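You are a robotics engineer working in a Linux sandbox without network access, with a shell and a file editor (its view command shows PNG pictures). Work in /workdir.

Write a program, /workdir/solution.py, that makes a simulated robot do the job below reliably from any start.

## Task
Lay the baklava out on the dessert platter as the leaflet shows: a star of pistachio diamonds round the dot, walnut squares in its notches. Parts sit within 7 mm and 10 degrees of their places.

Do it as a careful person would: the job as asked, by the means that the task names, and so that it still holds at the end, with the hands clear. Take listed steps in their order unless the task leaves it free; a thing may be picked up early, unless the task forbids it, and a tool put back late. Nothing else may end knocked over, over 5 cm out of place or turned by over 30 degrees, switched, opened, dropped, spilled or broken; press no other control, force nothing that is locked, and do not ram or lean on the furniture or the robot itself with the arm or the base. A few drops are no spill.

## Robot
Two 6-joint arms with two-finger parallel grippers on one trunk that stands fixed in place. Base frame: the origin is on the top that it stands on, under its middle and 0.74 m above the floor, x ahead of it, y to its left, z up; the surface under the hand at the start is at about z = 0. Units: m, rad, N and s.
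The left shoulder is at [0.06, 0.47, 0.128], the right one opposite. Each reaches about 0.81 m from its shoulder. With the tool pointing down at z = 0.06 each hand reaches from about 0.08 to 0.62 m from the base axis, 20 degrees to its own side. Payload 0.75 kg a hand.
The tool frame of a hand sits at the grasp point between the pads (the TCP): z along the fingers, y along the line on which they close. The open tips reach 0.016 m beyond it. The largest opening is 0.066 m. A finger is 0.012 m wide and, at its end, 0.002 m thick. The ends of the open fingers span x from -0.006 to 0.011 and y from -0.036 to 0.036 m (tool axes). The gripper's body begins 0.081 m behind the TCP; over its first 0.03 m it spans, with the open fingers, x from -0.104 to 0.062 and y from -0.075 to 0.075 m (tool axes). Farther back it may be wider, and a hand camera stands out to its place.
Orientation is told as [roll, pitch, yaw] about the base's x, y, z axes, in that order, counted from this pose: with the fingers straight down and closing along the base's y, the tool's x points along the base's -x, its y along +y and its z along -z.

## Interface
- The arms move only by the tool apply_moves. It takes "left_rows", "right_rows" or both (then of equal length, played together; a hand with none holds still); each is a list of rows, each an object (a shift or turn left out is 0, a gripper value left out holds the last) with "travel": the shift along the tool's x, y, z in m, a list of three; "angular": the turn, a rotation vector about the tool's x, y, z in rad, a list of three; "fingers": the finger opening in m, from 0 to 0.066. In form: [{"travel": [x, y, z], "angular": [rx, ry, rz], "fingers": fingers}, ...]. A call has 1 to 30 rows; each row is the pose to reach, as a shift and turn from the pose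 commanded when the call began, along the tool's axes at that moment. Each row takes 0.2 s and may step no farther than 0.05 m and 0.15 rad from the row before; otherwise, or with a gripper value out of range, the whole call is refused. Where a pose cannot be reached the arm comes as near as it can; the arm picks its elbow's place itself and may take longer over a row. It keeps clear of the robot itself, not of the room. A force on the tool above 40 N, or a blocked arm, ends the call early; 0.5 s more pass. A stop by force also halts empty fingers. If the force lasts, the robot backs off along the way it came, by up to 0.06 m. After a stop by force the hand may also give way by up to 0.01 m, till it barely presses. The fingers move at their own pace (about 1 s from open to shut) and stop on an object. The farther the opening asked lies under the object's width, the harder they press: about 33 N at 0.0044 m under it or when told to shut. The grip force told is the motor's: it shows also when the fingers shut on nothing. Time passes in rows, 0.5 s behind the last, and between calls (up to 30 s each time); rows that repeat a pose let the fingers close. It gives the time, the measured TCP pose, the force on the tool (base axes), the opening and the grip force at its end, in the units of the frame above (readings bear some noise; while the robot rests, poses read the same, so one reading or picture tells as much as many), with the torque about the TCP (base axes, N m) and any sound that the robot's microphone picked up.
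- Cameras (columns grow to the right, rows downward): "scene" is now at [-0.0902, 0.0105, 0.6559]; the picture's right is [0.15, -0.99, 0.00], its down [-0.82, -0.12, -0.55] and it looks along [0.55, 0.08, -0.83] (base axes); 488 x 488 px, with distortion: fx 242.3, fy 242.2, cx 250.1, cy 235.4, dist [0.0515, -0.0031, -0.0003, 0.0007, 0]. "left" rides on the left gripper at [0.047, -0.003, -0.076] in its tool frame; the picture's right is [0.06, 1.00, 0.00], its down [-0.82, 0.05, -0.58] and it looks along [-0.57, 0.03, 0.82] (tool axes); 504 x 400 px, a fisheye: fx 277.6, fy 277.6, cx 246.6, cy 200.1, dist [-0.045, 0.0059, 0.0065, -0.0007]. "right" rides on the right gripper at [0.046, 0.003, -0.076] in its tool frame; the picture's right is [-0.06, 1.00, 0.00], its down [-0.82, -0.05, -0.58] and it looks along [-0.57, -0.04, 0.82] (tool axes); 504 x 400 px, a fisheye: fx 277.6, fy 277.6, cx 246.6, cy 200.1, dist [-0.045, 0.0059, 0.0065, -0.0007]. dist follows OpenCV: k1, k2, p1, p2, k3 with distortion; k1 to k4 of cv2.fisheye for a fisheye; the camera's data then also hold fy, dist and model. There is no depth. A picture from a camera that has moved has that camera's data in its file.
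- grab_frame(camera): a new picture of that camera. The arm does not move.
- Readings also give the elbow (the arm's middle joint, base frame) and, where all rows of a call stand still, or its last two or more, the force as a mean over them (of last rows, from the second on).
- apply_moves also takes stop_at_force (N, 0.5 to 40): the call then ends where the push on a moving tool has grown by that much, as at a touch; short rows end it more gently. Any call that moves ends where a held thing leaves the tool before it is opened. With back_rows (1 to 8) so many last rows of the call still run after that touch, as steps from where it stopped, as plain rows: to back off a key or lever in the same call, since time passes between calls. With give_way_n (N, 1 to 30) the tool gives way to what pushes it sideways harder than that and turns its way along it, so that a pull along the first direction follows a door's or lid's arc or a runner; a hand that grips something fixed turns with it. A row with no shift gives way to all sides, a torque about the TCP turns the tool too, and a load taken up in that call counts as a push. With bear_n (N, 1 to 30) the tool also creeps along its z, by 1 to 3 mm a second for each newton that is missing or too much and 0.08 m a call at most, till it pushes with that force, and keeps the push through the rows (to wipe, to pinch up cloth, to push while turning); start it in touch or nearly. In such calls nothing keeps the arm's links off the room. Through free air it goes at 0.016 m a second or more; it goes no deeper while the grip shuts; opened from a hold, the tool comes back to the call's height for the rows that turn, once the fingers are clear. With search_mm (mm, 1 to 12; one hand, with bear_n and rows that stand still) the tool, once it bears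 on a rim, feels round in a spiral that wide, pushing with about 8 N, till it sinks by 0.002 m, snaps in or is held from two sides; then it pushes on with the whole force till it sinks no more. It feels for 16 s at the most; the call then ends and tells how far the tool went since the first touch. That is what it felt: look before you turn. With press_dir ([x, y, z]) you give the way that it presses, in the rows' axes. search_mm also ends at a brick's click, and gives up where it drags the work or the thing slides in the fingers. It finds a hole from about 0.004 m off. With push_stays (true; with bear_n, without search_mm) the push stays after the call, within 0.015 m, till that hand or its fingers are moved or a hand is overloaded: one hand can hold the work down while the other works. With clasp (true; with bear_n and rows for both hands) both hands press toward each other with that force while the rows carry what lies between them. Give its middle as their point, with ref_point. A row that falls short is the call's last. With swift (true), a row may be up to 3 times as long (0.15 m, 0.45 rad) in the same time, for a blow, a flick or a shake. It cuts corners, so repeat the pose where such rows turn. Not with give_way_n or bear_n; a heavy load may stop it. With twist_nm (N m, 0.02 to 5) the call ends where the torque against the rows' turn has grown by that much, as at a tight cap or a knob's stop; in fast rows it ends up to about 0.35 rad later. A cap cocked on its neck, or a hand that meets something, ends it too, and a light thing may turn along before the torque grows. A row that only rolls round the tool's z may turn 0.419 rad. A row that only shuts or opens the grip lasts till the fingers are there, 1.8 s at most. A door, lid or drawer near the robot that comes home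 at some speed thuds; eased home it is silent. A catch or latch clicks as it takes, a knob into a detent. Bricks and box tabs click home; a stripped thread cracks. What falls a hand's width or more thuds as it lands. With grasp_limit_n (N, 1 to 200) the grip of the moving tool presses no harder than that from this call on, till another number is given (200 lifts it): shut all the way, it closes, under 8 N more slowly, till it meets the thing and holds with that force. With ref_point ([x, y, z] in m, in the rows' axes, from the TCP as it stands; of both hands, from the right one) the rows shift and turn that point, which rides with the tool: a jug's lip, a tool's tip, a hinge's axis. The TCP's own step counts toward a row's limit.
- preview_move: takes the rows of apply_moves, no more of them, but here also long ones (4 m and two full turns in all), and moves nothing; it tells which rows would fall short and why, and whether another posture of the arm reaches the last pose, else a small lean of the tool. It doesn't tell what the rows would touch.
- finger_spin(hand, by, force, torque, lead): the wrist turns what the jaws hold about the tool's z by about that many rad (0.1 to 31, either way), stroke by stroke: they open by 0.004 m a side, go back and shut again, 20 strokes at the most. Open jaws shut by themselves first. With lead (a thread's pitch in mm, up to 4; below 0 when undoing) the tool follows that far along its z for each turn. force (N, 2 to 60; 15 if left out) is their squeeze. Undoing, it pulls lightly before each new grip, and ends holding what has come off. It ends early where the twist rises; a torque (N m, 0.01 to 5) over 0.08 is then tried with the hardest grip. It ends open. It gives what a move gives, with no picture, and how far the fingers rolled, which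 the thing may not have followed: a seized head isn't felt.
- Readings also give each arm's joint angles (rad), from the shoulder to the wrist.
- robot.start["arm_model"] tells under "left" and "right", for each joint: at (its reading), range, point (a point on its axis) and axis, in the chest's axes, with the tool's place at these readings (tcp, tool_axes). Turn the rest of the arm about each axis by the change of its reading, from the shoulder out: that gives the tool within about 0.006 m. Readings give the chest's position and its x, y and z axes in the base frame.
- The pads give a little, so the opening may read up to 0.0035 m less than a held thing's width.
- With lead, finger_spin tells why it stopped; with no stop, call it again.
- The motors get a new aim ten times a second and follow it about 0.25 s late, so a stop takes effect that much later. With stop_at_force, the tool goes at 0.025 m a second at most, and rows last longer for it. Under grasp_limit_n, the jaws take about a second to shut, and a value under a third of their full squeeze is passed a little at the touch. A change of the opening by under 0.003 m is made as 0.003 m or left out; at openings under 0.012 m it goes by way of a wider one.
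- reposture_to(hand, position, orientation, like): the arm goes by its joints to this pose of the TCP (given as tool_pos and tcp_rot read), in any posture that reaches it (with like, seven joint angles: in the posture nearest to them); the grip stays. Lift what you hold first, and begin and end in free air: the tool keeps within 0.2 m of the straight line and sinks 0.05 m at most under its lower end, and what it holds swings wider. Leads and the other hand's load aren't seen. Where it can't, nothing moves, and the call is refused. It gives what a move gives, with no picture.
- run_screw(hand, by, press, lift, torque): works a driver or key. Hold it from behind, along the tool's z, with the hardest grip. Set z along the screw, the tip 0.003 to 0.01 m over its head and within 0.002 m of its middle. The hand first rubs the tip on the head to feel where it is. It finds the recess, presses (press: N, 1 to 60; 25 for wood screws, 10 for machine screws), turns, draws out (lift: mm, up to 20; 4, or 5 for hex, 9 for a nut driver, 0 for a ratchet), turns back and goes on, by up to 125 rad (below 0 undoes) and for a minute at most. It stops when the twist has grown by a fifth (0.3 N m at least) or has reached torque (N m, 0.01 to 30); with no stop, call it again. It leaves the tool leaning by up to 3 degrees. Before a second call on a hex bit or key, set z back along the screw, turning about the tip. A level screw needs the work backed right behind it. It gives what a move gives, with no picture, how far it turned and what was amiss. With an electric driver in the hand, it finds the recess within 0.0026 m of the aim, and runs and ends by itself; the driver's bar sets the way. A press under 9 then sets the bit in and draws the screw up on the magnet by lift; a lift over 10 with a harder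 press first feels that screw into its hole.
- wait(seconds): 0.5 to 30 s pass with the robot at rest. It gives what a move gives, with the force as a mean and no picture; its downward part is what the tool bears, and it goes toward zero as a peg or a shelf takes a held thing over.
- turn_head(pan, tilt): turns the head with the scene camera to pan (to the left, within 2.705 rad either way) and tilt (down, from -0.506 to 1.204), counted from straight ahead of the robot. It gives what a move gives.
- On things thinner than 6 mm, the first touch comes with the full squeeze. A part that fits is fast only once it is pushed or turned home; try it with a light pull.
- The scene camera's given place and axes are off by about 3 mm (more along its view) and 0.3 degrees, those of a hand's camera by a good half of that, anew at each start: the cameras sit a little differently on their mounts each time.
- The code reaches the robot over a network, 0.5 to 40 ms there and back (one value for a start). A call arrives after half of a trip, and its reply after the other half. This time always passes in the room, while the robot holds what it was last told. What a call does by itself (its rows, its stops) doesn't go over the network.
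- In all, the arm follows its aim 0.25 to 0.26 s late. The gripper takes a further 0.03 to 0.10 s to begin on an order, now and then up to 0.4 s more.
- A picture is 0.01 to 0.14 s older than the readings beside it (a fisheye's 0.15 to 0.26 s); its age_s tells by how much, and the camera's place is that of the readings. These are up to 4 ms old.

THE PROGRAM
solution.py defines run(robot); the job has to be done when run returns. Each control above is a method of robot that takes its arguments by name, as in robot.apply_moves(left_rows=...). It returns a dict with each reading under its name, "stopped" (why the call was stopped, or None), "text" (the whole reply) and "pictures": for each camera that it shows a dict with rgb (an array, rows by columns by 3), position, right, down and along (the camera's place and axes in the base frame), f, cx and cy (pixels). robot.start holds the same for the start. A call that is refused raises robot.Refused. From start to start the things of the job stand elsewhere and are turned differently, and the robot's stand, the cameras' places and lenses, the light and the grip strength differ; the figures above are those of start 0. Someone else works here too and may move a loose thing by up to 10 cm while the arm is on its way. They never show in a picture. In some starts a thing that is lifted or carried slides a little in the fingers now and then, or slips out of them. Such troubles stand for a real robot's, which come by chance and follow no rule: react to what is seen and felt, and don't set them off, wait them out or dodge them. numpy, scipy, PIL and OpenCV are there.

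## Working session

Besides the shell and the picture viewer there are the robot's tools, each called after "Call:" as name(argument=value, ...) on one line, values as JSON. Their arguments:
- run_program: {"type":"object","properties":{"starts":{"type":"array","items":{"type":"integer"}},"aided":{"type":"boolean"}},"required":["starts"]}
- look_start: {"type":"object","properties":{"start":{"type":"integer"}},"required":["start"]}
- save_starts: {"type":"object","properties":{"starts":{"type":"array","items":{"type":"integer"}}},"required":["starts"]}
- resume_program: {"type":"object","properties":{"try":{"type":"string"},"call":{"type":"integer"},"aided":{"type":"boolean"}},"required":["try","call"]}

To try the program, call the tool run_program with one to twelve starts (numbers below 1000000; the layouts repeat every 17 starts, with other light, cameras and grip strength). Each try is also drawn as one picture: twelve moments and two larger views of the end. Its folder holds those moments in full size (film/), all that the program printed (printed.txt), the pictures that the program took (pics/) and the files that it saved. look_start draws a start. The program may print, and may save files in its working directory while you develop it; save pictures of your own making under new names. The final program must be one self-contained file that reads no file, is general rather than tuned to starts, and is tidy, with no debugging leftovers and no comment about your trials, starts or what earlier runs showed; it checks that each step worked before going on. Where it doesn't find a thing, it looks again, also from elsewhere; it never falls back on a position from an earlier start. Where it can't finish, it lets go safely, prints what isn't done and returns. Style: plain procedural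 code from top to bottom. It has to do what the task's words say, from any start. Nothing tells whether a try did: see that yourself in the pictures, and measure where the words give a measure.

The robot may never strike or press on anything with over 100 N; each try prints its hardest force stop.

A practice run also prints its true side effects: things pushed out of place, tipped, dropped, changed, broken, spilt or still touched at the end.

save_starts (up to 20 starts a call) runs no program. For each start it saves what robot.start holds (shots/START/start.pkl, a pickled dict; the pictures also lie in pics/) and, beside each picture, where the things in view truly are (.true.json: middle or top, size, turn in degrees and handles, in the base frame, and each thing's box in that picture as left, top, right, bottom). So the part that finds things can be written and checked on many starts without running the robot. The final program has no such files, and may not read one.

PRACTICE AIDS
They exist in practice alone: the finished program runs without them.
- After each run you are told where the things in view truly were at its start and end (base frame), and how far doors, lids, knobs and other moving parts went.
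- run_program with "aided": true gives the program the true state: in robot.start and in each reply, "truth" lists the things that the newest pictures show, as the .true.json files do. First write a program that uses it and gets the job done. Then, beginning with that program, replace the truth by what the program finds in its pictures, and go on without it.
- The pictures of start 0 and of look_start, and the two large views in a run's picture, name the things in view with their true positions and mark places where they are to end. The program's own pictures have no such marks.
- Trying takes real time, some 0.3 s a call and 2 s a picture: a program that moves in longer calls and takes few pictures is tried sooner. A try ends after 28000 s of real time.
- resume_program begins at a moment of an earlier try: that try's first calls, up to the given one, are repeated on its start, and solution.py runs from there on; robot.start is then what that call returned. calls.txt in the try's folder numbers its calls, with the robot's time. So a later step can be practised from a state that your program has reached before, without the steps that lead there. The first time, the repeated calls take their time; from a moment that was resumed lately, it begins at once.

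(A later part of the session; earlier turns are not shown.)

Call:
run_program(starts=[31,28,19,23,32,21,24,17,20,22,26,29], aided=false)

```text
start 31: the program ran to its end; ended at 872 s after 486 calls; force stops 0; side effects: none; picture: runs/024_start31/film.png
truly, at the start (base frame, m): dessert platter middle [0.396, 0.052, 0.008], turned -90.0 degrees; pistachio baklava middle [0.237, 0.421, 0.018], turned -94.0 degrees; pistachio baklava middle [0.227, 0.316, 0.018], turned -95.0 degrees; pistachio baklava middle [0.308, 0.417, 0.018], turned -98.0 degrees; pistachio baklava middle [0.303, 0.308, 0.018], turned -97.0 degrees; pistachio baklava middle [0.386, 0.412, 0.018], turned -90.0 degrees; pistachio baklava middle [0.376, 0.303, 0.018], turned -94.0 degrees; pistachio baklava middle [0.456, 0.406, 0.018], turned -93.0 degrees; pistachio baklava middle [0.452, 0.3, 0.018], turned -98.0 degrees; walnut baklava middle [0.157, -0.182, 0.018], turned -94.0 degrees; walnut baklava middle [0.155, -0.265, 0.018], turned -96.0 degrees; walnut baklava middle [0.228, -0.184, 0.018], turned -91.0 degrees; walnut baklava middle [0.227, -0.265, 0.018], turned -93.0 degrees; walnut baklava middle [0.303, -0.186, 0.018], turned -95.0 degrees; walnut baklava middle [0.302, -0.268, 0.018], turned -88.0 degrees; walnut baklava middle [0.377, -0.185, 0.018], turned -88.0 degrees
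truly, at the end (base frame, m): dessert platter middle [0.396, 0.052, 0.008], turned -90.0 degrees; pistachio baklava middle [0.365, 0.082, 0.022], turned -43.0 degrees; pistachio baklava middle [0.427, 0.019, 0.022], turned 134.0 degrees; pistachio baklava middle [0.426, 0.083, 0.022], turned -135.0 degrees; pistachio baklava middle [0.437, 0.052, 0.022], turned 1.0 degrees; pistachio baklava middle [0.395, 0.097, 0.022], turned -90.0 degrees; pistachio baklava middle [0.395, 0.007, 0.022], turned -90.0 degrees; pistachio baklava middle [0.365, 0.02, 0.022], turned -136.0 degrees; pistachio baklava middle [0.35, 0.051, 0.022], turned -180.0 degrees; walnut baklava middle [0.469, 0.023, 0.022], turned -158.0 degrees; walnut baklava middle [0.364, -0.023, 0.022], turned -157.0 degrees; walnut baklava middle [0.468, 0.083, 0.022], turned -113.0 degrees; walnut baklava middle [0.32, 0.081, 0.022], turned -157.0 degrees; walnut baklava middle [0.425, 0.127, 0.022], turned -158.0 degrees; walnut baklava middle [0.364, 0.128, 0.022], turned -23.0 degrees; walnut baklava middle [0.32, 0.019, 0.022], turned -24.0 degrees
Done: all 16 pieces lie in their places.
calls 486 pics 161 sim 872.0 cpu 145 stops [(310, 'stopped in row 6 (right hand): the held ')]
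n=16 unclear 0 yaw 2.1 p136:1.6/1 p181:4.2/1 p1:0.8/2 p223:2.3/2 p268:2.0/1 p313:4.7/0 p46:1.1/1 p91:3.7/1 w113:3.8/1 w158:2.4/0 w203:3.6/2 w23:0.8/0 w247:2.7/1 w292:2.9/0 w338:0.5/1 w68:2.2/0

start 28: the program ran to its end; ended at 907 s after 511 calls; force stops 0; side effects: none; picture: runs/024_start28/film.png
truly, at the start (base frame, m): dessert platter middle [0.411, -0.097, 0.008], turned -87.0 degrees; pistachio baklava middle [0.245, 0.301, 0.018], turned -99.0 degrees; pistachio baklava middle [0.225, 0.198, 0.018], turned -100.0 degrees; pistachio baklava middle [0.316, 0.292, 0.018], turned -104.0 degrees; pistachio baklava middle [0.3, 0.183, 0.018], turned -102.0 degrees; pistachio baklava middle [0.392, 0.279, 0.018], turned -95.0 degrees; pistachio baklava middle [0.373, 0.172, 0.018], turned -99.0 degrees; pistachio baklava middle [0.462, 0.267, 0.018], turned -99.0 degrees; pistachio baklava middle [0.448, 0.162, 0.018], turned -104.0 degrees; walnut baklava middle [0.27, -0.357, 0.018], turned -95.0 degrees; walnut baklava middle [0.266, -0.44, 0.018], turned -97.0 degrees; walnut baklava middle [0.34, -0.36, 0.018], turned -92.0 degrees; walnut baklava middle [0.337, -0.441, 0.018], turned -94.0 degrees; walnut baklava middle [0.415, -0.363, 0.018], turned -96.0 degrees; walnut baklava middle [0.412, -0.445, 0.018], turned -89.0 degrees; walnut baklava middle [0.489, -0.364, 0.018], turned -89.0 degrees
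truly, at the end (base frame, m): dessert platter middle [0.411, -0.097, 0.008], turned -87.0 degrees; pistachio baklava middle [0.38, -0.066, 0.022], turned -41.0 degrees; pistachio baklava middle [0.443, -0.126, 0.022], turned -41.0 degrees; pistachio baklava middle [0.44, -0.063, 0.022], turned -131.0 degrees; pistachio baklava middle [0.454, -0.095, 0.022], turned -176.0 degrees; pistachio baklava middle [0.381, -0.13, 0.022], turned -131.0 degrees; pistachio baklava middle [0.413, -0.141, 0.022], turned -87.0 degrees; pistachio baklava middle [0.409, -0.054, 0.022], turned -87.0 degrees; pistachio baklava middle [0.368, -0.099, 0.022], turned -177.0 degrees; walnut baklava middle [0.439, -0.02, 0.022], turned 115.0 degrees; walnut baklava middle [0.383, -0.172, 0.022], turned -65.0 degrees; walnut baklava middle [0.484, -0.064, 0.022], turned -19.0 degrees; walnut baklava middle [0.333, -0.072, 0.022], turned -65.0 degrees; walnut baklava middle [0.376, -0.025, 0.022], turned -20.0 degrees; walnut baklava middle [0.446, -0.171, 0.022], turned -19.0 degrees; walnut baklava middle [0.338, -0.132, 0.022], turned -21.0 degrees
Done: all 16 pieces lie in their places.
calls 511 pics 177 sim 907.4 cpu 163 stops []
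n=16 unclear 0 yaw 3.4 p133:1.5/1 p179:0.9/1 p225:1.6/1 p267:2.4/2 p314:1.3/0 p359:1.3/0 p46:2.2/0 p88:1.9/0 w113:1.4/1 w159:4.0/0 w203:2.0/1 w21:2.3/0 w247:2.5/1 w292:3.3/0 w338:0.4/0 w67:3.3/0

start 19: the program ran to its end; ended at 845 s after 483 calls; force stops 0; side effects: none; picture: runs/024_start19/film.png
truly, at the start (base frame, m): dessert platter middle [0.397, -0.046, 0.008], turned -90.0 degrees; pistachio baklava middle [0.25, 0.354, 0.018], turned -101.0 degrees; pistachio baklava middle [0.227, 0.251, 0.018], turned -102.0 degrees; pistachio baklava middle [0.32, 0.342, 0.018], turned -106.0 degrees; pistachio baklava middle [0.301, 0.234, 0.018], turned -104.0 degrees; pistachio baklava middle [0.396, 0.327, 0.018], turned -97.0 degrees; pistachio baklava middle [0.373, 0.22, 0.018], turned -101.0 degrees; pistachio baklava middle [0.465, 0.312, 0.018], turned -101.0 degrees; pistachio baklava middle [0.448, 0.208, 0.018], turned -106.0 degrees; walnut baklava middle [0.266, -0.352, 0.018], turned -75.0 degrees; walnut baklava middle [0.291, -0.432, 0.018], turned -77.0 degrees; walnut baklava middle [0.333, -0.331, 0.018], turned -72.0 degrees; walnut baklava middle [0.359, -0.408, 0.018], turned -74.0 degrees; walnut baklava middle [0.405, -0.309, 0.018], turned -76.0 degrees; walnut baklava middle [0.431, -0.387, 0.018], turned -69.0 degrees; walnut baklava middle [0.475, -0.284, 0.018], turned -69.0 degrees
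truly, at the end (base frame, m): dessert platter middle [0.397, -0.046, 0.008], turned -90.0 degrees; pistachio baklava middle [0.366, -0.014, 0.022], turned 136.0 degrees; pistachio baklava middle [0.426, -0.079, 0.022], turned -43.0 degrees; pistachio baklava middle [0.429, -0.015, 0.022], turned -136.0 degrees; pistachio baklava middle [0.44, -0.045, 0.022], turned -180.0 degrees; pistachio baklava middle [0.365, -0.077, 0.022], turned -135.0 degrees; pistachio baklava middle [0.397, -0.091, 0.022], turned -89.0 degrees; pistachio baklava middle [0.397, -0.001, 0.022], turned -90.0 degrees; pistachio baklava middle [0.354, -0.046, 0.022], turned -179.0 degrees; walnut baklava middle [0.471, -0.077, 0.022], turned -67.0 degrees; walnut baklava middle [0.365, -0.122, 0.022], turned -68.0 degrees; walnut baklava middle [0.472, -0.016, 0.022], turned -23.0 degrees; walnut baklava middle [0.321, -0.016, 0.022], turned -68.0 degrees; walnut baklava middle [0.366, 0.027, 0.022], turned -24.0 degrees; walnut baklava middle [0.426, 0.03, 0.022], turned -68.0 degrees; walnut baklava middle [0.322, -0.078, 0.022], turned -22.0 degrees
Done: all 16 pieces lie in their places.
calls 483 pics 163 sim 845.0 cpu 148 stops []
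n=16 unclear 0 yaw 0.4 p135:0.7/0 p179:0.8/0 p224:3.0/0 p269:2.5/2 p311:4.1/1 p360:1.0/1 p45:2.3/2 p89:1.7/0 w114:1.7/0 w159:3.0/0 w203:2.5/0 w21:2.6/1 w247:3.8/0 w291:4.1/1 w337:1.5/0 w68:2.9/1

start 23: the program ran to its end; ended at 828 s after 468 calls; force stops 0; side effects: none; picture: runs/024_start23/film.png
truly, at the start (base frame, m): dessert platter middle [0.363, 0.056, 0.008], turned -88.0 degrees; pistachio baklava middle [0.232, 0.408, 0.018], turned -90.0 degrees; pistachio baklava middle [0.229, 0.302, 0.018], turned -91.0 degrees; pistachio baklava middle [0.303, 0.409, 0.018], turned -95.0 degrees; pistachio baklava middle [0.305, 0.299, 0.018], turned -93.0 degrees; pistachio baklava middle [0.381, 0.408, 0.018], turned -86.0 degrees; pistachio baklava middle [0.378, 0.299, 0.018], turned -90.0 degrees; pistachio baklava middle [0.451, 0.407, 0.018], turned -90.0 degrees; pistachio baklava middle [0.454, 0.301, 0.018], turned -95.0 degrees; walnut baklava middle [0.175, -0.18, 0.018], turned -110.0 degrees; walnut baklava middle [0.151, -0.259, 0.018], turned -112.0 degrees; walnut baklava middle [0.242, -0.2, 0.018], turned -107.0 degrees; walnut baklava middle [0.219, -0.278, 0.018], turned -109.0 degrees; walnut baklava middle [0.314, -0.223, 0.018], turned -110.0 degrees; walnut baklava middle [0.291, -0.301, 0.018], turned -104.0 degrees; walnut baklava middle [0.386, -0.242, 0.018], turned -104.0 degrees
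truly, at the end (base frame, m): dessert platter middle [0.363, 0.056, 0.008], turned -88.0 degrees; pistachio baklava middle [0.393, 0.09, 0.022], turned -133.0 degrees; pistachio baklava middle [0.397, 0.025, 0.022], turned 136.0 degrees; pistachio baklava middle [0.333, 0.024, 0.022], turned -134.0 degrees; pistachio baklava middle [0.405, 0.057, 0.022], turned 2.0 degrees; pistachio baklava middle [0.362, 0.101, 0.022], turned -87.0 degrees; pistachio baklava middle [0.364, 0.014, 0.022], turned -88.0 degrees; pistachio baklava middle [0.33, 0.084, 0.022], turned 139.0 degrees; pistachio baklava middle [0.319, 0.054, 0.022], turned -178.0 degrees; walnut baklava middle [0.396, -0.019, 0.022], turned -111.0 degrees; walnut baklava middle [0.333, -0.021, 0.022], turned -155.0 degrees; walnut baklava middle [0.434, 0.088, 0.022], turned -112.0 degrees; walnut baklava middle [0.439, 0.028, 0.022], turned -155.0 degrees; walnut baklava middle [0.329, 0.129, 0.022], turned -111.0 degrees; walnut baklava middle [0.287, 0.019, 0.022], turned -111.0 degrees; walnut baklava middle [0.39, 0.132, 0.022], turned -66.0 degrees
Done: all 16 pieces lie in their places.
calls 468 pics 158 sim 827.8 cpu 137 stops []
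n=16 unclear 0 yaw 1.5 p138:2.7/2 p180:3.5/1 p224:1.6/1 p269:0.9/1 p2:1.6/0 p316:3.4/1 p47:2.6/0 p91:2.9/1 w113:2.4/0 w158:1.9/0 w204:5.7/0 w23:1.0/1 w247:3.3/0 w292:1.5/1 w338:1.8/0 w68:2.4/0

start 32: the program ran to its end; ended at 784 s after 443 calls; force stops 0; side effects: none; picture: runs/024_start32/film.png
truly, at the start (base frame, m): dessert platter middle [0.366, 0.007, 0.008], turned 179.0 degrees; pistachio baklava middle [0.235, 0.358, 0.018], turned -80.0 degrees; pistachio baklava middle [0.249, 0.253, 0.018], turned -82.0 degrees; pistachio baklava middle [0.304, 0.371, 0.018], turned -85.0 degrees; pistachio baklava middle [0.325, 0.263, 0.018], turned -83.0 degrees; pistachio baklava middle [0.381, 0.384, 0.018], turned -76.0 degrees; pistachio baklava middle [0.397, 0.276, 0.018], turned -80.0 degrees; pistachio baklava middle [0.45, 0.395, 0.018], turned -80.0 degrees; pistachio baklava middle [0.471, 0.291, 0.018], turned -85.0 degrees; walnut baklava middle [0.208, -0.225, 0.018], turned -96.0 degrees; walnut baklava middle [0.203, -0.308, 0.018], turned -98.0 degrees; walnut baklava middle [0.279, -0.229, 0.018], turned -94.0 degrees; walnut baklava middle [0.274, -0.311, 0.018], turned -95.0 degrees; walnut baklava middle [0.354, -0.235, 0.018], turned -97.0 degrees; walnut baklava middle [0.349, -0.317, 0.018], turned -91.0 degrees; walnut baklava middle [0.428, -0.237, 0.018], turned -91.0 degrees
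truly, at the end (base frame, m): dessert platter middle [0.366, 0.007, 0.008], turned 179.0 degrees; pistachio baklava middle [0.334, -0.023, 0.022], turned -136.0 degrees; pistachio baklava middle [0.367, 0.052, 0.022], turned -91.0 degrees; pistachio baklava middle [0.398, -0.027, 0.022], turned -47.0 degrees; pistachio baklava middle [0.366, -0.039, 0.022], turned -91.0 degrees; pistachio baklava middle [0.335, 0.038, 0.022], turned -47.0 degrees; pistachio baklava middle [0.32, 0.008, 0.022], turned -1.0 degrees; pistachio baklava middle [0.398, 0.036, 0.022], turned 44.0 degrees; pistachio baklava middle [0.411, 0.005, 0.022], turned 179.0 degrees; walnut baklava middle [0.398, 0.081, 0.022], turned -69.0 degrees; walnut baklava middle [0.334, -0.068, 0.022], turned -158.0 degrees; walnut baklava middle [0.442, 0.036, 0.022], turned -113.0 degrees; walnut baklava middle [0.44, -0.025, 0.022], turned 111.0 degrees; walnut baklava middle [0.336, 0.082, 0.022], turned -114.0 degrees; walnut baklava middle [0.395, -0.071, 0.022], turned -24.0 degrees; walnut baklava middle [0.291, -0.025, 0.022], turned -25.0 degrees
Done: all 16 pieces lie in their places.
calls 443 pics 154 sim 784.0 cpu 145 stops [(302, 'stopped in row 10 (right hand): the held')]
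n=16 unclear 0 yaw 0.4 p137:1.3/1 p180:3.2/0 p224:1.8/1 p270:3.2/0 p315:3.5/1 p358:1.8/1 p44:2.2/1 p90:0.9/0 w113:2.8/1 w157:0.6/2 w204:3.3/1 w22:3.2/1 w248:2.0/1 w292:4.2/1 w338:1.9/0 w67:2.9/0

start 21: the program ran to its end; ended at 1028 s after 552 calls; force stops 0; side effects: none; picture: runs/024_start21/film.png
truly, at the start (base frame, m): dessert platter middle [0.335, -0.1, 0.008], turned -93.0 degrees; pistachio baklava middle [0.088, 0.255, 0.018], turned -91.0 degrees; pistachio baklava middle [0.083, 0.15, 0.018], turned -92.0 degrees; pistachio baklava middle [0.159, 0.256, 0.018], turned -96.0 degrees; pistachio baklava middle [0.159, 0.146, 0.018], turned -94.0 degrees; pistachio baklava middle [0.237, 0.254, 0.018], turned -87.0 degrees; pistachio baklava middle [0.232, 0.145, 0.018], turned -91.0 degrees; pistachio baklava middle [0.307, 0.252, 0.018], turned -91.0 degrees; pistachio baklava middle [0.308, 0.146, 0.018], turned -95.0 degrees; walnut baklava middle [0.223, -0.349, 0.018], turned -91.0 degrees; walnut baklava middle [0.226, -0.432, 0.018], turned -93.0 degrees; walnut baklava middle [0.294, -0.347, 0.018], turned -88.0 degrees; walnut baklava middle [0.297, -0.429, 0.018], turned -90.0 degrees; walnut baklava middle [0.369, -0.346, 0.018], turned -92.0 degrees; walnut baklava middle [0.372, -0.428, 0.018], turned -85.0 degrees; walnut baklava middle [0.443, -0.341, 0.018], turned -85.0 degrees
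truly, at the end (base frame, m): dessert platter middle [0.335, -0.1, 0.008], turned -93.0 degrees; pistachio baklava middle [0.305, -0.066, 0.022], turned -47.0 degrees; pistachio baklava middle [0.378, -0.102, 0.022], turned -3.0 degrees; pistachio baklava middle [0.367, -0.071, 0.022], turned -138.0 degrees; pistachio baklava middle [0.336, -0.056, 0.022], turned -93.0 degrees; pistachio baklava middle [0.302, -0.131, 0.022], turned -138.0 degrees; pistachio baklava middle [0.332, -0.144, 0.022], turned -93.0 degrees; pistachio baklava middle [0.363, -0.132, 0.022], turned 132.0 degrees; pistachio baklava middle [0.289, -0.099, 0.022], turned 177.0 degrees; walnut baklava middle [0.367, -0.028, 0.022], turned -71.0 degrees; walnut baklava middle [0.301, -0.174, 0.022], turned -71.0 degrees; walnut baklava middle [0.41, -0.075, 0.022], turned -25.0 degrees; walnut baklava middle [0.265, -0.065, 0.022], turned -71.0 degrees; walnut baklava middle [0.306, -0.025, 0.022], turned -25.0 degrees; walnut baklava middle [0.361, -0.177, 0.022], turned -25.0 degrees; walnut baklava middle [0.258, -0.128, 0.022], turned -26.0 degrees
Done: all 16 pieces lie in their places.
calls 552 pics 187 sim 1027.5 cpu 186 stops [(88, 'stopped in row 7 (right hand): the held '), (104, 'stopped in row 6 (left hand): the held t')]
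n=16 unclear 0 yaw -1.7 p133:1.9/1 p181:2.6/0 p227:2.8/1 p269:2.3/0 p315:0.3/1 p359:0.9/0 p45:0.4/1 p91:1.0/0 w114:1.7/2 w156:2.3/0 w203:2.8/1 w21:1.6/1 w248:2.5/0 w292:3.4/0 w337:1.2/0 w68:1.6/1

start 24: the program ran to its end; ended at 859 s after 479 calls; force stops 0; side effects: none; picture: runs/024_start24/film.png
truly, at the start (base frame, m): dessert platter middle [0.402, 0.059, 0.008], turned -89.0 degrees; pistachio baklava middle [0.259, 0.434, 0.018], turned -93.0 degrees; pistachio baklava middle [0.25, 0.329, 0.018], turned -95.0 degrees; pistachio baklava middle [0.33, 0.432, 0.018], turned -98.0 degrees; pistachio baklava middle [0.326, 0.322, 0.018], turned -96.0 degrees; pistachio baklava middle [0.407, 0.427, 0.018], turned -89.0 degrees; pistachio baklava middle [0.399, 0.318, 0.018], turned -94.0 degrees; pistachio baklava middle [0.478, 0.422, 0.018], turned -93.0 degrees; pistachio baklava middle [0.474, 0.316, 0.018], turned -98.0 degrees; walnut baklava middle [0.218, -0.196, 0.018], turned -98.0 degrees; walnut baklava middle [0.21, -0.279, 0.018], turned -100.0 degrees; walnut baklava middle [0.288, -0.202, 0.018], turned -95.0 degrees; walnut baklava middle [0.281, -0.284, 0.018], turned -97.0 degrees; walnut baklava middle [0.363, -0.21, 0.018], turned -99.0 degrees; walnut baklava middle [0.356, -0.292, 0.018], turned -92.0 degrees; walnut baklava middle [0.437, -0.214, 0.018], turned -92.0 degrees
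truly, at the end (base frame, m): dessert platter middle [0.402, 0.059, 0.008], turned -89.0 degrees; pistachio baklava middle [0.372, 0.088, 0.022], turned -43.0 degrees; pistachio baklava middle [0.444, 0.059, 0.022], turned -1.0 degrees; pistachio baklava middle [0.432, 0.09, 0.022], turned -134.0 degrees; pistachio baklava middle [0.358, 0.058, 0.022], turned 4.0 degrees; pistachio baklava middle [0.433, 0.029, 0.022], turned 136.0 degrees; pistachio baklava middle [0.403, 0.015, 0.022], turned -90.0 degrees; pistachio baklava middle [0.371, 0.03, 0.022], turned -135.0 degrees; pistachio baklava middle [0.402, 0.104, 0.022], turned -90.0 degrees; walnut baklava middle [0.473, 0.093, 0.022], turned 158.0 degrees; walnut baklava middle [0.371, -0.016, 0.022], turned -157.0 degrees; walnut baklava middle [0.37, 0.134, 0.022], turned 159.0 degrees; walnut baklava middle [0.477, 0.03, 0.022], turned -158.0 degrees; walnut baklava middle [0.433, -0.015, 0.022], turned -110.0 degrees; walnut baklava middle [0.328, 0.025, 0.022], turned -24.0 degrees; walnut baklava middle [0.432, 0.134, 0.022], turned 113.0 degrees
Done: all 16 pieces lie in their places.
calls 479 pics 162 sim 858.8 cpu 145 stops []
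n=16 unclear 0 yaw -1.8 p136:0.5/2 p181:3.2/2 p224:1.2/1 p269:0.8/1 p315:1.1/1 p360:0.4/0 p46:1.2/1 p92:3.9/0 w113:3.1/1 w159:2.2/0 w205:4.8/2 w247:2.8/0 w24:2.1/0 w292:2.0/1 w338:1.8/1 w68:1.3/1

start 17: the program ran to its end; ended at 796 s after 452 calls; force stops 0; side effects: none; picture: runs/024_start17/film.png
truly, at the start (base frame, m): dessert platter middle [0.293, 0.056, 0.008], turned 4.0 degrees; pistachio baklava middle [0.273, 0.431, 0.018], turned -91.0 degrees; pistachio baklava middle [0.268, 0.326, 0.018], turned -92.0 degrees; pistachio baklava middle [0.344, 0.432, 0.018], turned -96.0 degrees; pistachio baklava middle [0.345, 0.322, 0.018], turned -94.0 degrees; pistachio baklava middle [0.422, 0.43, 0.018], turned -87.0 degrees; pistachio baklava middle [0.418, 0.321, 0.018], turned -91.0 degrees; pistachio baklava middle [0.492, 0.427, 0.018], turned -91.0 degrees; pistachio baklava middle [0.494, 0.321, 0.018], turned -96.0 degrees; walnut baklava middle [0.179, -0.181, 0.018], turned -101.0 degrees; walnut baklava middle [0.166, -0.263, 0.018], turned -103.0 degrees; walnut baklava middle [0.248, -0.192, 0.018], turned -98.0 degrees; walnut baklava middle [0.237, -0.272, 0.018], turned -100.0 degrees; walnut baklava middle [0.323, -0.203, 0.018], turned -102.0 degrees; walnut baklava middle [0.311, -0.284, 0.018], turned -96.0 degrees; walnut baklava middle [0.396, -0.212, 0.018], turned -96.0 degrees
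truly, at the end (base frame, m): dessert platter middle [0.293, 0.056, 0.008], turned 4.0 degrees; pistachio baklava middle [0.321, 0.091, 0.022], turned -132.0 degrees; pistachio baklava middle [0.336, 0.06, 0.022], turned 4.0 degrees; pistachio baklava middle [0.265, 0.023, 0.022], turned -132.0 degrees; pistachio baklava middle [0.295, 0.012, 0.022], turned -87.0 degrees; pistachio baklava middle [0.326, 0.028, 0.022], turned 138.0 degrees; pistachio baklava middle [0.249, 0.053, 0.022], turned -176.0 degrees; pistachio baklava middle [0.259, 0.085, 0.022], turned 139.0 degrees; pistachio baklava middle [0.289, 0.101, 0.022], turned -87.0 degrees; walnut baklava middle [0.364, 0.092, 0.022], turned -19.0 degrees; walnut baklava middle [0.266, -0.02, 0.022], turned -154.0 degrees; walnut baklava middle [0.258, 0.129, 0.022], turned -19.0 degrees; walnut baklava middle [0.318, 0.133, 0.022], turned -65.0 degrees; walnut baklava middle [0.219, 0.021, 0.022], turned -109.0 degrees; walnut baklava middle [0.218, 0.081, 0.022], turned 25.0 degrees; walnut baklava middle [0.328, -0.016, 0.022], turned -109.0 degrees
Done: all 16 pieces lie in their places.
calls 452 pics 159 sim 795.6 cpu 146 stops [(167, 'stopped in row 6 (left hand): the held t')]
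n=16 unclear 0 yaw 2.4 p137:1.8/0 p180:0.6/2 p226:1.7/1 p269:1.6/0 p2:1.8/1 p316:1.7/1 p47:2.1/1 p91:1.9/0 w112:2.3/0 w159:3.1/1 w201:3.7/0 w247:2.3/0 w24:2.1/0 w292:1.5/1 w338:3.2/2 w68:3.1/2

start 20: the program ran to its end; ended at 1234 s after 610 calls; force stops 0; side effects: none; picture: runs/024_start20/film.png
truly, at the start (base frame, m): dessert platter middle [0.346, 0.103, 0.008], turned -93.0 degrees; pistachio baklava middle [0.269, 0.486, 0.018], turned -89.0 degrees; pistachio baklava middle [0.266, 0.381, 0.018], turned -91.0 degrees; pistachio baklava middle [0.34, 0.488, 0.018], turned -94.0 degrees; pistachio baklava middle [0.343, 0.379, 0.018], turned -92.0 degrees; pistachio baklava middle [0.417, 0.489, 0.018], turned -86.0 degrees; pistachio baklava middle [0.416, 0.38, 0.018], turned -90.0 degrees; pistachio baklava middle [0.488, 0.488, 0.018], turned -89.0 degrees; pistachio baklava middle [0.492, 0.383, 0.018], turned -94.0 degrees; walnut baklava middle [0.2, -0.191, 0.018], turned -81.0 degrees; walnut baklava middle [0.218, -0.273, 0.018], turned -83.0 degrees; walnut baklava middle [0.269, -0.177, 0.018], turned -78.0 degrees; walnut baklava middle [0.287, -0.256, 0.018], turned -80.0 degrees; walnut baklava middle [0.343, -0.161, 0.018], turned -81.0 degrees; walnut baklava middle [0.36, -0.241, 0.018], turned -75.0 degrees; walnut baklava middle [0.414, -0.143, 0.018], turned -75.0 degrees
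truly, at the end (base frame, m): dessert platter middle [0.346, 0.103, 0.008], turned -93.0 degrees; pistachio baklava middle [0.379, 0.132, 0.022], turned -138.0 degrees; pistachio baklava middle [0.374, 0.069, 0.022], turned -49.0 degrees; pistachio baklava middle [0.313, 0.074, 0.022], turned -139.0 degrees; pistachio baklava middle [0.343, 0.06, 0.022], turned -94.0 degrees; pistachio baklava middle [0.349, 0.147, 0.022], turned -94.0 degrees; pistachio baklava middle [0.301, 0.105, 0.022], turned 177.0 degrees; pistachio baklava middle [0.317, 0.136, 0.022], turned 131.0 degrees; pistachio baklava middle [0.388, 0.1, 0.022], turned 176.0 degrees; walnut baklava middle [0.421, 0.128, 0.022], turned -117.0 degrees; walnut baklava middle [0.218, -0.273, 0.018], turned -83.0 degrees; walnut baklava middle [0.32, 0.179, 0.022], turned -26.0 degrees; walnut baklava middle [0.273, 0.14, 0.022], turned -71.0 degrees; walnut baklava middle [0.269, 0.076, 0.022], turned -27.0 degrees; walnut baklava middle [0.381, 0.176, 0.022], turned -71.0 degrees; walnut baklava middle [0.37, 0.025, 0.022], turned -26.0 degrees
Not done: the next piece can't be found or laid.
0 of the 8 pistachio pieces are not in their places.
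1 of the 8 walnut pieces are not in their places.
calls 610 pics 229 sim 1234.2 cpu 269 stops [(85, 'stopped in row 6 (left hand): the held t')]
n=15 unclear 0 yaw -4.4 p135:3.4/0 p183:3.7/0 p223:1.9/1 p269:1.2/1 p313:1.9/1 p360:0.8/1 p47:1.7/1 p91:2.3/0 w112:1.8/0 w157:3.5/0 w203:3.0/1 w22:0.5/0 w247:2.3/0 w291:3.5/0 w68:2.8/0

start 22: the program ran to its end; ended at 935 s after 519 calls; force stops 0; side effects: none; picture: runs/024_start22/film.png
truly, at the start (base frame, m): dessert platter middle [0.391, 0.106, 0.008], turned -90.0 degrees; pistachio baklava middle [0.286, 0.473, 0.018], turned -86.0 degrees; pistachio baklava middle [0.289, 0.368, 0.018], turned -88.0 degrees; pistachio baklava middle [0.357, 0.479, 0.018], turned -91.0 degrees; pistachio baklava middle [0.366, 0.369, 0.018], turned -89.0 degrees; pistachio baklava middle [0.434, 0.484, 0.018], turned -83.0 degrees; pistachio baklava middle [0.439, 0.374, 0.018], turned -87.0 degrees; pistachio baklava middle [0.505, 0.487, 0.018], turned -86.0 degrees; pistachio baklava middle [0.514, 0.381, 0.018], turned -91.0 degrees; walnut baklava middle [0.28, -0.147, 0.018], turned -104.0 degrees; walnut baklava middle [0.263, -0.229, 0.018], turned -106.0 degrees; walnut baklava middle [0.349, -0.162, 0.018], turned -102.0 degrees; walnut baklava middle [0.333, -0.242, 0.018], turned -103.0 degrees; walnut baklava middle [0.423, -0.177, 0.018], turned -105.0 degrees; walnut baklava middle [0.406, -0.258, 0.018], turned -99.0 degrees; walnut baklava middle [0.495, -0.19, 0.018], turned -99.0 degrees
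truly, at the end (base frame, m): dessert platter middle [0.391, 0.106, 0.008], turned -90.0 degrees; pistachio baklava middle [0.422, 0.138, 0.022], turned -136.0 degrees; pistachio baklava middle [0.433, 0.105, 0.022], turned -2.0 degrees; pistachio baklava middle [0.422, 0.075, 0.022], turned 135.0 degrees; pistachio baklava middle [0.345, 0.106, 0.022], turned 180.0 degrees; pistachio baklava middle [0.36, 0.076, 0.022], turned -136.0 degrees; pistachio baklava middle [0.393, 0.062, 0.022], turned -91.0 degrees; pistachio baklava middle [0.36, 0.139, 0.022], turned 135.0 degrees; pistachio baklava middle [0.391, 0.151, 0.022], turned -91.0 degrees; walnut baklava middle [0.463, 0.137, 0.022], turned -115.0 degrees; walnut baklava middle [0.358, 0.03, 0.022], turned -157.0 degrees; walnut baklava middle [0.36, 0.181, 0.022], turned -114.0 degrees; walnut baklava middle [0.421, 0.031, 0.022], turned -115.0 degrees; walnut baklava middle [0.422, 0.181, 0.022], turned -158.0 degrees; walnut baklava middle [0.316, 0.138, 0.022], turned -68.0 degrees; walnut baklava middle [0.317, 0.072, 0.022], turned -24.0 degrees
Done: all 16 pieces lie in their places.
calls 519 pics 179 sim 934.5 cpu 162 stops []
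n=16 unclear 0 yaw 0.5 p0:0.8/1 p134:3.9/0 p180:4.0/0 p225:0.7/0 p272:2.5/1 p315:1.2/0 p47:2.1/0 p91:3.6/1 w113:3.0/1 w157:3.1/0 w205:4.6/1 w23:1.0/1 w247:3.7/1 w292:2.0/4 w339:2.2/3 w68:2.9/0

start 26: the program ran to its end; ended at 684 s after 387 calls; force stops 0; side effects: none; picture: runs/024_start26/film.png
truly, at the start (base frame, m): dessert platter middle [0.295, -0.01, 0.008], turned 90.0 degrees; pistachio baklava middle [0.241, 0.375, 0.018], turned -101.0 degrees; pistachio baklava middle [0.218, 0.272, 0.018], turned -102.0 degrees; pistachio baklava middle [0.311, 0.363, 0.018], turned -106.0 degrees; pistachio baklava middle [0.292, 0.255, 0.018], turned -104.0 degrees; pistachio baklava middle [0.387, 0.348, 0.018], turned -97.0 degrees; pistachio baklava middle [0.364, 0.241, 0.018], turned -101.0 degrees; pistachio baklava middle [0.456, 0.333, 0.018], turned -101.0 degrees; pistachio baklava middle [0.439, 0.229, 0.018], turned -105.0 degrees; walnut baklava middle [0.2, -0.239, 0.018], turned -95.0 degrees; walnut baklava middle [0.197, -0.323, 0.018], turned -97.0 degrees; walnut baklava middle [0.271, -0.242, 0.018], turned -92.0 degrees; walnut baklava middle [0.268, -0.324, 0.018], turned -94.0 degrees; walnut baklava middle [0.346, -0.246, 0.018], turned -96.0 degrees; walnut baklava middle [0.343, -0.328, 0.018], turned -89.0 degrees; walnut baklava middle [0.42, -0.247, 0.018], turned -89.0 degrees
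truly, at the end (base frame, m): dessert platter middle [0.295, -0.01, 0.008], turned 90.0 degrees; pistachio baklava middle [0.324, 0.023, 0.022], turned -134.0 degrees; pistachio baklava middle [0.326, -0.04, 0.022], turned -45.0 degrees; pistachio baklava middle [0.265, -0.041, 0.022], turned 46.0 degrees; pistachio baklava middle [0.34, -0.008, 0.022], turned -179.0 degrees; pistachio baklava middle [0.295, 0.035, 0.022], turned -90.0 degrees; pistachio baklava middle [0.295, -0.055, 0.022], turned -90.0 degrees; pistachio baklava middle [0.263, 0.023, 0.022], turned 135.0 degrees; pistachio baklava middle [0.251, -0.009, 0.022], turned -180.0 degrees; walnut baklava middle [0.324, -0.087, 0.022], turned -111.0 degrees; walnut baklava middle [0.263, -0.084, 0.022], turned -158.0 degrees; walnut baklava middle [0.263, 0.064, 0.022], turned -113.0 degrees; walnut baklava middle [0.325, 0.065, 0.022], turned 23.0 degrees; walnut baklava middle [0.369, 0.02, 0.022], turned -112.0 degrees; walnut baklava middle [0.219, 0.021, 0.022], turned 22.0 degrees; walnut baklava middle [0.219, -0.041, 0.022], turned -22.0 degrees
Done: all 16 pieces lie in their places.
calls 387 pics 137 sim 683.6 cpu 126 stops []
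n=16 unclear 0 yaw 0.5 p135:1.2/0 p180:0.5/0 p227:1.9/1 p270:1.6/1 p2:1.7/1 p315:0.4/0 p48:2.3/1 p90:1.4/0 w113:1.3/0 w158:3.0/0 w202:3.5/1 w22:0.9/1 w247:1.9/0 w291:4.4/1 w337:1.1/1 w68:2.8/1

start 29: the program ran to its end; ended at 847 s after 475 calls; force stops 0; side effects: none; picture: runs/024_start29/film.png
truly, at the start (base frame, m): dessert platter middle [0.36, -0.047, 0.008], turned -89.0 degrees; pistachio baklava middle [0.2, 0.321, 0.018], turned -90.0 degrees; pistachio baklava middle [0.197, 0.215, 0.018], turned -91.0 degrees; pistachio baklava middle [0.271, 0.322, 0.018], turned -94.0 degrees; pistachio baklava middle [0.274, 0.212, 0.018], turned -93.0 degrees; pistachio baklava middle [0.349, 0.322, 0.018], turned -86.0 degrees; pistachio baklava middle [0.347, 0.213, 0.018], turned -90.0 degrees; pistachio baklava middle [0.419, 0.321, 0.018], turned -89.0 degrees; pistachio baklava middle [0.422, 0.216, 0.018], turned -94.0 degrees; walnut baklava middle [0.233, -0.343, 0.018], turned -77.0 degrees; walnut baklava middle [0.255, -0.424, 0.018], turned -79.0 degrees; walnut baklava middle [0.301, -0.324, 0.018], turned -74.0 degrees; walnut baklava middle [0.323, -0.403, 0.018], turned -76.0 degrees; walnut baklava middle [0.373, -0.304, 0.018], turned -78.0 degrees; walnut baklava middle [0.396, -0.383, 0.018], turned -71.0 degrees; walnut baklava middle [0.444, -0.282, 0.018], turned -71.0 degrees
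truly, at the end (base frame, m): dessert platter middle [0.36, -0.047, 0.008], turned -89.0 degrees; pistachio baklava middle [0.329, -0.016, 0.022], turned 136.0 degrees; pistachio baklava middle [0.359, -0.005, 0.022], turned -90.0 degrees; pistachio baklava middle [0.391, -0.015, 0.022], turned 45.0 degrees; pistachio baklava middle [0.403, -0.047, 0.022], turned -179.0 degrees; pistachio baklava middle [0.392, -0.079, 0.022], turned -43.0 degrees; pistachio baklava middle [0.36, -0.092, 0.022], turned -89.0 degrees; pistachio baklava middle [0.327, -0.079, 0.022], turned -134.0 degrees; pistachio baklava middle [0.317, -0.047, 0.022], turned -179.0 degrees; walnut baklava middle [0.433, -0.077, 0.022], turned -66.0 degrees; walnut baklava middle [0.327, -0.123, 0.022], turned -67.0 degrees; walnut baklava middle [0.434, -0.016, 0.022], turned -21.0 degrees; walnut baklava middle [0.288, -0.016, 0.022], turned -67.0 degrees; walnut baklava middle [0.327, 0.026, 0.022], turned -23.0 degrees; walnut baklava middle [0.389, 0.029, 0.022], turned -66.0 degrees; walnut baklava middle [0.286, -0.081, 0.022], turned -22.0 degrees
Done: all 16 pieces lie in their places.
calls 475 pics 160 sim 846.7 cpu 148 stops []
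n=16 unclear 0 yaw 0.5 p135:1.0/0 p179:0.6/0 p224:4.4/0 p267:3.0/1 p313:2.4/0 p358:1.5/1 p45:1.5/0 p90:1.1/0 w114:2.2/1 w156:1.8/0 w204:3.5/0 w22:1.7/0 w246:5.0/0 w292:2.7/0 w337:1.2/1 w69:2.8/0
```

```bash
cd /workdir && ls runs/024_start20 && grep -E "find_supply|plan_move|pick|examine|find_askew|survey" runs/024_start20/events.txt | tail -50 | cut -c1-150
```

```text
calls.txt
events.txt
film
film.png
log.pkl
pics
printed.txt
solution.py
534 find_supply walnut [229.5, -283.2, 23.6] around 0
534 plan_move None
536 find_askew [('w', 0.98, [224, -279, 28], 6), ('w', 0.98, [224, -279, 28], 6), ('w', 0.98, [224, -279, 28], 6)]
538 find_askew [('w', 0.72, [224, -279, 31], 3)]
538 examine at [229.5, -283.2] walnut s 0.72 [224.1, -279.3, 30.9] tilt 3
538 plan_move None
541 survey True n=15 unclear 0 yaw -4.3 p135:3.4/0 p183:3.3/0 p224:2.1/1 p269:1.5/1 p312:2.6/0 p360:1.0/1 p46:1.4/1 p90:2.5/1 w112:1.8/0 w157:3.7/0 w2
545 find_supply walnut [229.9, -283.3, 23.7] around 0
545 plan_move None
547 find_askew [('w', 1.0, [224, -279, 27], 5), ('w', 1.0, [224, -279, 28], 5), ('w', 1.0, [224, -279, 27], 5)]
549 find_askew [('w', 0.73, [224, -278, 27], 1), ('w', 0.73, [224, -278, 27], 0), ('w', 0.72, [224, -278, 26], 2)]
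549 examine at [229.9, -283.3] walnut s 0.73 [224.4, -278.5, 26.9] tilt 1
549 plan_move None
552 survey True n=15 unclear 0 yaw -4.3 p135:3.5/0 p183:3.4/0 p224:2.2/1 p269:1.4/1 p312:2.6/0 p360:1.1/1 p47:1.6/1 p90:2.1/0 w112:1.8/0 w157:3.6/0 w2
556 find_supply walnut [229.1, -283.6, 23.7] around 0
556 plan_move None
558 find_askew [('w', 1.0, [224, -279, 29], 9), ('w', 1.0, [224, -279, 29], 9), ('w', 0.98, [224, -279, 30], 9)]
560 find_askew [('w', 0.75, [224, -281, 34], 6), ('w', 0.73, [224, -281, 34], 7), ('w', 0.72, [224, -280, 34], 6)]
560 examine at [229.1, -283.6] walnut s 0.75 [224.2, -280.7, 34.1] tilt 6
560 plan_move None
563 survey True n=15 unclear 0 yaw -4.3 p135:3.4/0 p183:3.5/0 p224:2.1/1 p269:1.4/1 p312:2.3/0 p360:1.2/1 p47:1.5/1 p90:2.3/0 w112:1.8/0 w157:3.6/0 w2
567 find_supply walnut [229.7, -283.1, 23.5] around 0
567 plan_move None
569 find_askew [('w', 1.0, [224, -279, 28], 5), ('w', 0.98, [224, -279, 28], 6), ('w', 0.98, [224, -279, 28], 6)]
571 find_askew [('w', 0.7, [225, -279, 30], 3), ('w', 0.7, [225, -279, 30], 3), ('w', 0.7, [225, -279, 30], 3)]
571 examine at [229.7, -283.1] walnut s 0.70 [224.6, -278.8, 30.1] tilt 3
571 plan_move None
574 survey True n=15 unclear 0 yaw -4.3 p135:3.5/0 p183:3.4/0 p224:1.9/1 p269:1.3/1 p312:2.2/1 p360:1.3/1 p47:1.6/1 p90:2.5/1 w112:1.8/0 w157:3.6/0 w2
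578 find_supply walnut [228.9, -282.2, 24.3] around 0
578 plan_move None
580 find_askew [('w', 1.0, [224, -278, 27], 4), ('w', 1.0, [224, -279, 28], 5), ('w', 1.0, [224, -279, 28], 5)]
582 find_askew [('w', 0.7, [224, -284, 40], 48)]
584 find_askew [('w', 1.0, [225, -279, 26], 2), ('w', 1.0, [225, -279, 27], 2), ('w', 1.0, [225, -279, 26], 1)]
584 examine at [228.9, -282.2] walnut s 1.00 [225.4, -279.1, 26.4] tilt 2
584 plan_move None
587 survey True n=15 unclear 0 yaw -4.3 p0:1.2/1 p135:3.5/0 p183:3.5/0 p224:2.0/1 p269:1.3/1 p312:2.7/0 p47:1.5/1 p90:2.5/0 w112:1.8/0 w157:3.6/0 w203
591 find_supply walnut [229.0, -282.8, 24.3] around 0
591 plan_move None
593 find_askew [('w', 1.0, [224, -279, 28], 6), ('w', 1.0, [224, -279, 28], 8), ('w', 0.95, [224, -279, 28], 8)]
595 find_askew [('w', 0.72, [224, -279, 31], 4), ('w', 0.72, [224, -279, 31], 4), ('w', 0.72, [224, -279, 31], 4)]
595 examine at [229.0, -282.8] walnut s 0.72 [224.4, -279.1, 30.6] tilt 4
595 plan_move None
598 survey True n=15 unclear 0 yaw -4.3 p135:3.5/0 p183:3.6/0 p223:2.1/1 p269:1.3/1 p312:2.4/1 p359:0.8/0 p47:1.6/1 p91:2.3/0 w112:1.8/0 w157:3.6/0 w2
602 find_supply walnut [229.5, -283.4, 23.6] around 0
602 plan_move None
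604 find_askew [('w', 1.0, [223, -280, 29], 8), ('w', 1.0, [224, -280, 28], 6), ('w', 1.0, [223, -280, 28], 6)]
606 find_askew [('w', 0.84, [224, -281, 32], 2), ('w', 0.81, [224, -280, 33], 6), ('w', 0.78, [224, -280, 33], 6)]
606 examine at [229.5, -283.4] walnut s 0.84 [224.3, -280.8, 32.4] tilt 2
606 plan_move None
609 survey True n=15 unclear 0 yaw -4.4 p135:3.4/0 p183:3.7/0 p223:1.9/1 p269:1.2/1 p313:1.9/1 p360:0.8/1 p47:1.7/1 p91:2.3/0 w112:1.8/0 w157:3.5/0 w2
```

```bash
cd /workdir && grep -E "find_supply|plan_move|pick|examine|survey|hover|put_back|slip_in|lower_to" runs/024_start20/events.txt | awk '$1>=330 && $1<=505' | cut -c1-230
```

```text
330 find_supply walnut [439.1, -233.0, 25.3] around 1
330 plan_move right lean 0 place [30.1, 72.6, 25.6] via [-35.6, -85.9, 25.6]
337 pick True
339 hover shift [-1.0, -2.3] body 6.4 finger 10 depth 4.6
342 slip_in True
344 lower_to_floor True
349 survey True n=13 unclear 0 yaw -4.5 p135:2.2/1 p182:3.4/0 p224:1.6/1 p269:0.9/0 p313:2.2/1 p360:1.4/0 p46:0.9/1 p90:1.8/0 w113:1.7/0 w203:3.0/1 w22:0.4/1 w248:12.5/45 w291:3.3/0
349 plan_move left lean 0 place [-30.1, -72.6, 25.6] direct
356 pick True
358 hover shift [-0.8, -2.0] body 4.4 finger 0 depth 5.6
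361 slip_in True
363 lower_to_tops True
367 survey True n=13 unclear 0 yaw -4.2 p135:2.4/1 p182:3.5/0 p224:2.2/1 p269:1.4/1 p312:2.2/0 p360:1.1/1 p46:1.0/1 p90:2.4/1 w112:1.8/0 w203:3.0/1 w22:0.6/1 w247:2.6/0 w291:3.4/0
370 find_supply walnut [365.7, -246.9, 24.7] around 1
370 plan_move right lean -32 place [30.1, 72.6, 25.6] via [-85.9, 35.6, 25.6]
373 pick False
377 examine at [365.7, -246.9] walnut s 1.00 [363.7, -243.4, 26.6] tilt 1
377 plan_move right lean -32 place [30.1, 72.6, 25.6] via [-85.9, 35.6, 25.6]
384 pick True
387 hover shift [-2.3, 1.0] body 6.6 finger 12 depth 3.6
390 slip_in True
392 lower_to_floor True
398 survey True n=14 unclear 0 yaw -4.4 p135:2.7/0 p181:3.3/0 p224:2.0/1 p269:1.5/1 p312:2.4/0 p360:0.5/1 p46:1.1/1 p90:2.3/1 w113:1.8/0 w157:16.3/45 w203:2.9/1 w22:0.2/1 w248:2.4/0 w291:3.6/0
398 plan_move left lean 0 place [30.1, 72.6, 25.6] direct
404 pick True
406 hover shift [0.8, 2.0] body 4.1 finger 3 depth -0.0
409 slip_in True
411 lower_to_tops True
415 survey True n=14 unclear 0 yaw -4.3 p135:2.6/1 p182:3.5/0 p224:2.0/1 p269:1.3/1 p312:2.2/0 p359:0.6/1 p46:1.3/1 p90:2.5/1 w112:1.8/0 w203:2.9/1 w22:0.4/1 w247:2.5/0 w291:3.4/0 w68:2.8/0
418 find_supply walnut [296.2, -267.2, 24.8] around 1
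418 plan_move right lean -32 place [-72.6, 30.1, 25.6] via [85.9, -35.6, 25.6]
425 pick True
445 hover None
465 hover None
467 hover shift [-174.1, 72.2] body 6.5 finger 13 depth 2.1
470 slip_in True
472 lower_to_floor True
478 survey True n=15 unclear 0 yaw -4.2 p135:2.8/1 p181:3.4/0 p223:2.1/1 p268:1.6/1 p312:2.6/0 p359:0.8/0 p46:1.2/1 p90:2.5/1 w112:1.8/1 w158:16.0/43 w203:2.9/1 w22:0.4/0 w247:2.4/0 w291:3.9/0 w68:2.7/1
478 plan_move left lean 0 place [-72.6, 30.1, 25.6] direct
485 pick True
487 hover shift [-2.0, 0.8] body 4.3 finger -0 depth 6.5
490 slip_in True
492 lower_to_tops True
496 survey True n=15 unclear 0 yaw -4.2 p135:3.1/0 p182:3.0/0 p223:2.1/1 p269:1.3/1 p312:2.3/0 p359:0.7/0 p46:1.3/1 p90:2.3/0 w112:1.8/0 w157:3.7/0 w203:3.0/1 w22:0.5/0 w247:2.5/0 w291:3.5/0 w68:2.8/0
499 find_supply walnut [229.1, -283.2, 23.3] around 0
499 plan_move None
503 examine at [229.1, -283.2] walnut s 0.73 [224.3, -279.2, 30.2] tilt 3
503 plan_move None
```

```bash
cd /workdir && awk '$1>=425 && $1<=447' runs/024_start20/events.txt | cut -c1-170; for d in runs/024_start*; do echo $d $(grep -c "hover None" $d/events.txt) $(grep -c "pick False" $d/events.txt) $(grep -cE "(slip_in|lower_to_tops|lower_to_floor) False" $d/events.txt) $(grep -c "measure_platter [a-z]* False" $d/events.txt) $(grep -c "examine" $d/events.txt) $(grep -c put_back $d/events.txt) $(grep -c "plan_move" $d/events.txt) $(grep -c "recover" $d/events.txt); done
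```

```text
425 travel right True goal [289.6, -251.2, 83.0] err [0.0, 0.8, 0.9] rot [0.2, 0.0, -0.0] w 0.0412 t 793.7
425 pick True
426 travel right True goal [429.6, 58.4, 85.6] err [-0.4, -0.9, -1.7] rot [-0.4, -0.1, 0.1] w 0.0412 t 797.7
427 follow s 0.89 [430.6, 59.4, 74.7] moved [-0.2, -1.2, 0.8] rot [1.7, 0.7, 0.7] n [0.6, -1.3]
427 measure_platter right False [346.0, 104.6, 8.0] yaw -4.3 tilt [0.5, -0.7] drop 1.6
428 travel right True goal [308.5, 21.0, 190.0] err [1.8, -0.4, 1.3] rot [0.0, -0.1, 0.2] w 0.0412 t 800.6
429 measure_platter right True [352.7, 98.6, 8.0] yaw -6.4 tilt [1.3, -1.2] drop 0.6
430 travel right True goal [434.8, 50.8, 84.8] err [0.3, -0.6, -0.8] rot [-0.1, -0.0, -0.1] w 0.0412 t 805.5
431 follow s 0.88 [436.6, 51.8, 74.8] moved [-0.1, -0.1, 0.1] rot [0.1, 0.4, 0.6] n [0.4, 0.0]
431 measure_platter right False [352.7, 98.6, 8.0] yaw -6.4 tilt [1.3, -1.2] drop 0.6
432 travel right True goal [314.0, 15.5, 190.0] err [0.3, -0.4, 1.4] rot [0.2, -0.2, 0.0] w 0.0412 t 808.5
433 measure_platter right True [353.1, 98.8, 8.0] yaw -6.4 tilt [1.3, -1.2] drop 0.6
434 travel right True goal [435.0, 51.0, 84.7] err [0.4, -1.0, 0.2] rot [-0.2, 0.2, -0.1] w 0.0412 t 813.1
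435 follow s 0.89 [436.5, 50.5, 75.6] moved [-0.5, -1.0, -0.2] rot [0.4, -0.5, 0.4] n [-0.3, -0.2]
435 measure_platter right False [353.1, 98.8, 8.0] yaw -6.4 tilt [1.3, -1.2] drop 0.6
436 travel right True goal [314.3, 15.6, 190.0] err [0.3, 0.7, 0.5] rot [0.1, -0.2, -0.0] w 0.0412 t 816.2
437 measure_platter right True [353.2, 99.1, 8.0] yaw -6.5 tilt [1.3, -1.2] drop 0.8
438 travel right True goal [435.8, 52.4, 84.9] err [-0.4, 0.3, -0.8] rot [-0.2, -0.0, 0.2] w 0.0412 t 821.0
439 follow s 0.80 [436.5, 53.5, 75.0] moved [0.2, 0.4, 0.2] rot [0.5, 0.2, 0.2] n [0.2, -0.3]
439 measure_platter right False [353.2, 99.1, 8.0] yaw -6.5 tilt [1.3, -1.2] drop 0.8
440 travel right True goal [314.5, 16.0, 190.0] err [0.6, 1.0, 0.7] rot [0.3, -0.1, -0.1] w 0.0412 t 824.0
441 measure_platter right True [353.0, 99.0, 8.0] yaw -6.5 tilt [1.3, -1.0] drop 1.5
442 travel right True goal [435.3, 51.9, 84.8] err [-0.5, -0.4, -0.8] rot [-0.4, 0.1, -0.0] w 0.0412 t 828.8
443 follow s 0.88 [436.3, 52.7, 74.6] moved [0.4, 0.5, -0.2] rot [-0.5, 0.3, -0.4] n [0.5, 0.9]
443 measure_platter right False [353.0, 99.0, 8.0] yaw -6.5 tilt [1.3, -1.0] drop 1.5
444 travel right True goal [314.3, 15.9, 190.0] err [1.1, 0.7, -0.5] rot [0.3, 0.2, -0.0] w 0.0412 t 831.8
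445 measure_platter right True [353.0, 99.3, 8.0] yaw -6.4 tilt [1.2, -1.1] drop 0.9
445 hover None
446 travel right True goal [434.9, 51.7, 85.0] err [-1.4, -0.7, -1.0] rot [-0.1, 0.1, 0.2] w 0.0412 t 836.5
447 follow s 0.88 [435.2, 52.5, 74.5] moved [0.2, 0.2, -0.1] rot [-0.1, 0.0, -0.1] n [0.1, 0.2]
447 measure_platter right False [353.0, 99.3, 8.0] yaw -6.4 tilt [1.2, -1.1] drop 0.9
runs/024_start17 0 1 0 0 1 0 21 1
runs/024_start19 0 1 0 0 1 0 22 0
runs/024_start20 2 2 0 10 12 0 43 1
runs/024_start21 1 2 0 0 2 0 26 2
runs/024_start22 0 1 0 0 1 0 22 0
runs/024_start23 0 0 0 4 0 0 19 0
runs/024_start24 0 0 0 0 0 0 20 0
runs/024_start26 0 0 0 0 0 0 17 0
runs/024_start28 0 2 0 0 2 0 24 0
runs/024_start29 0 0 0 0 0 0 20 0
runs/024_start31 0 0 0 2 0 0 21 1
runs/024_start32 1 2 0 0 2 0 21 1
```

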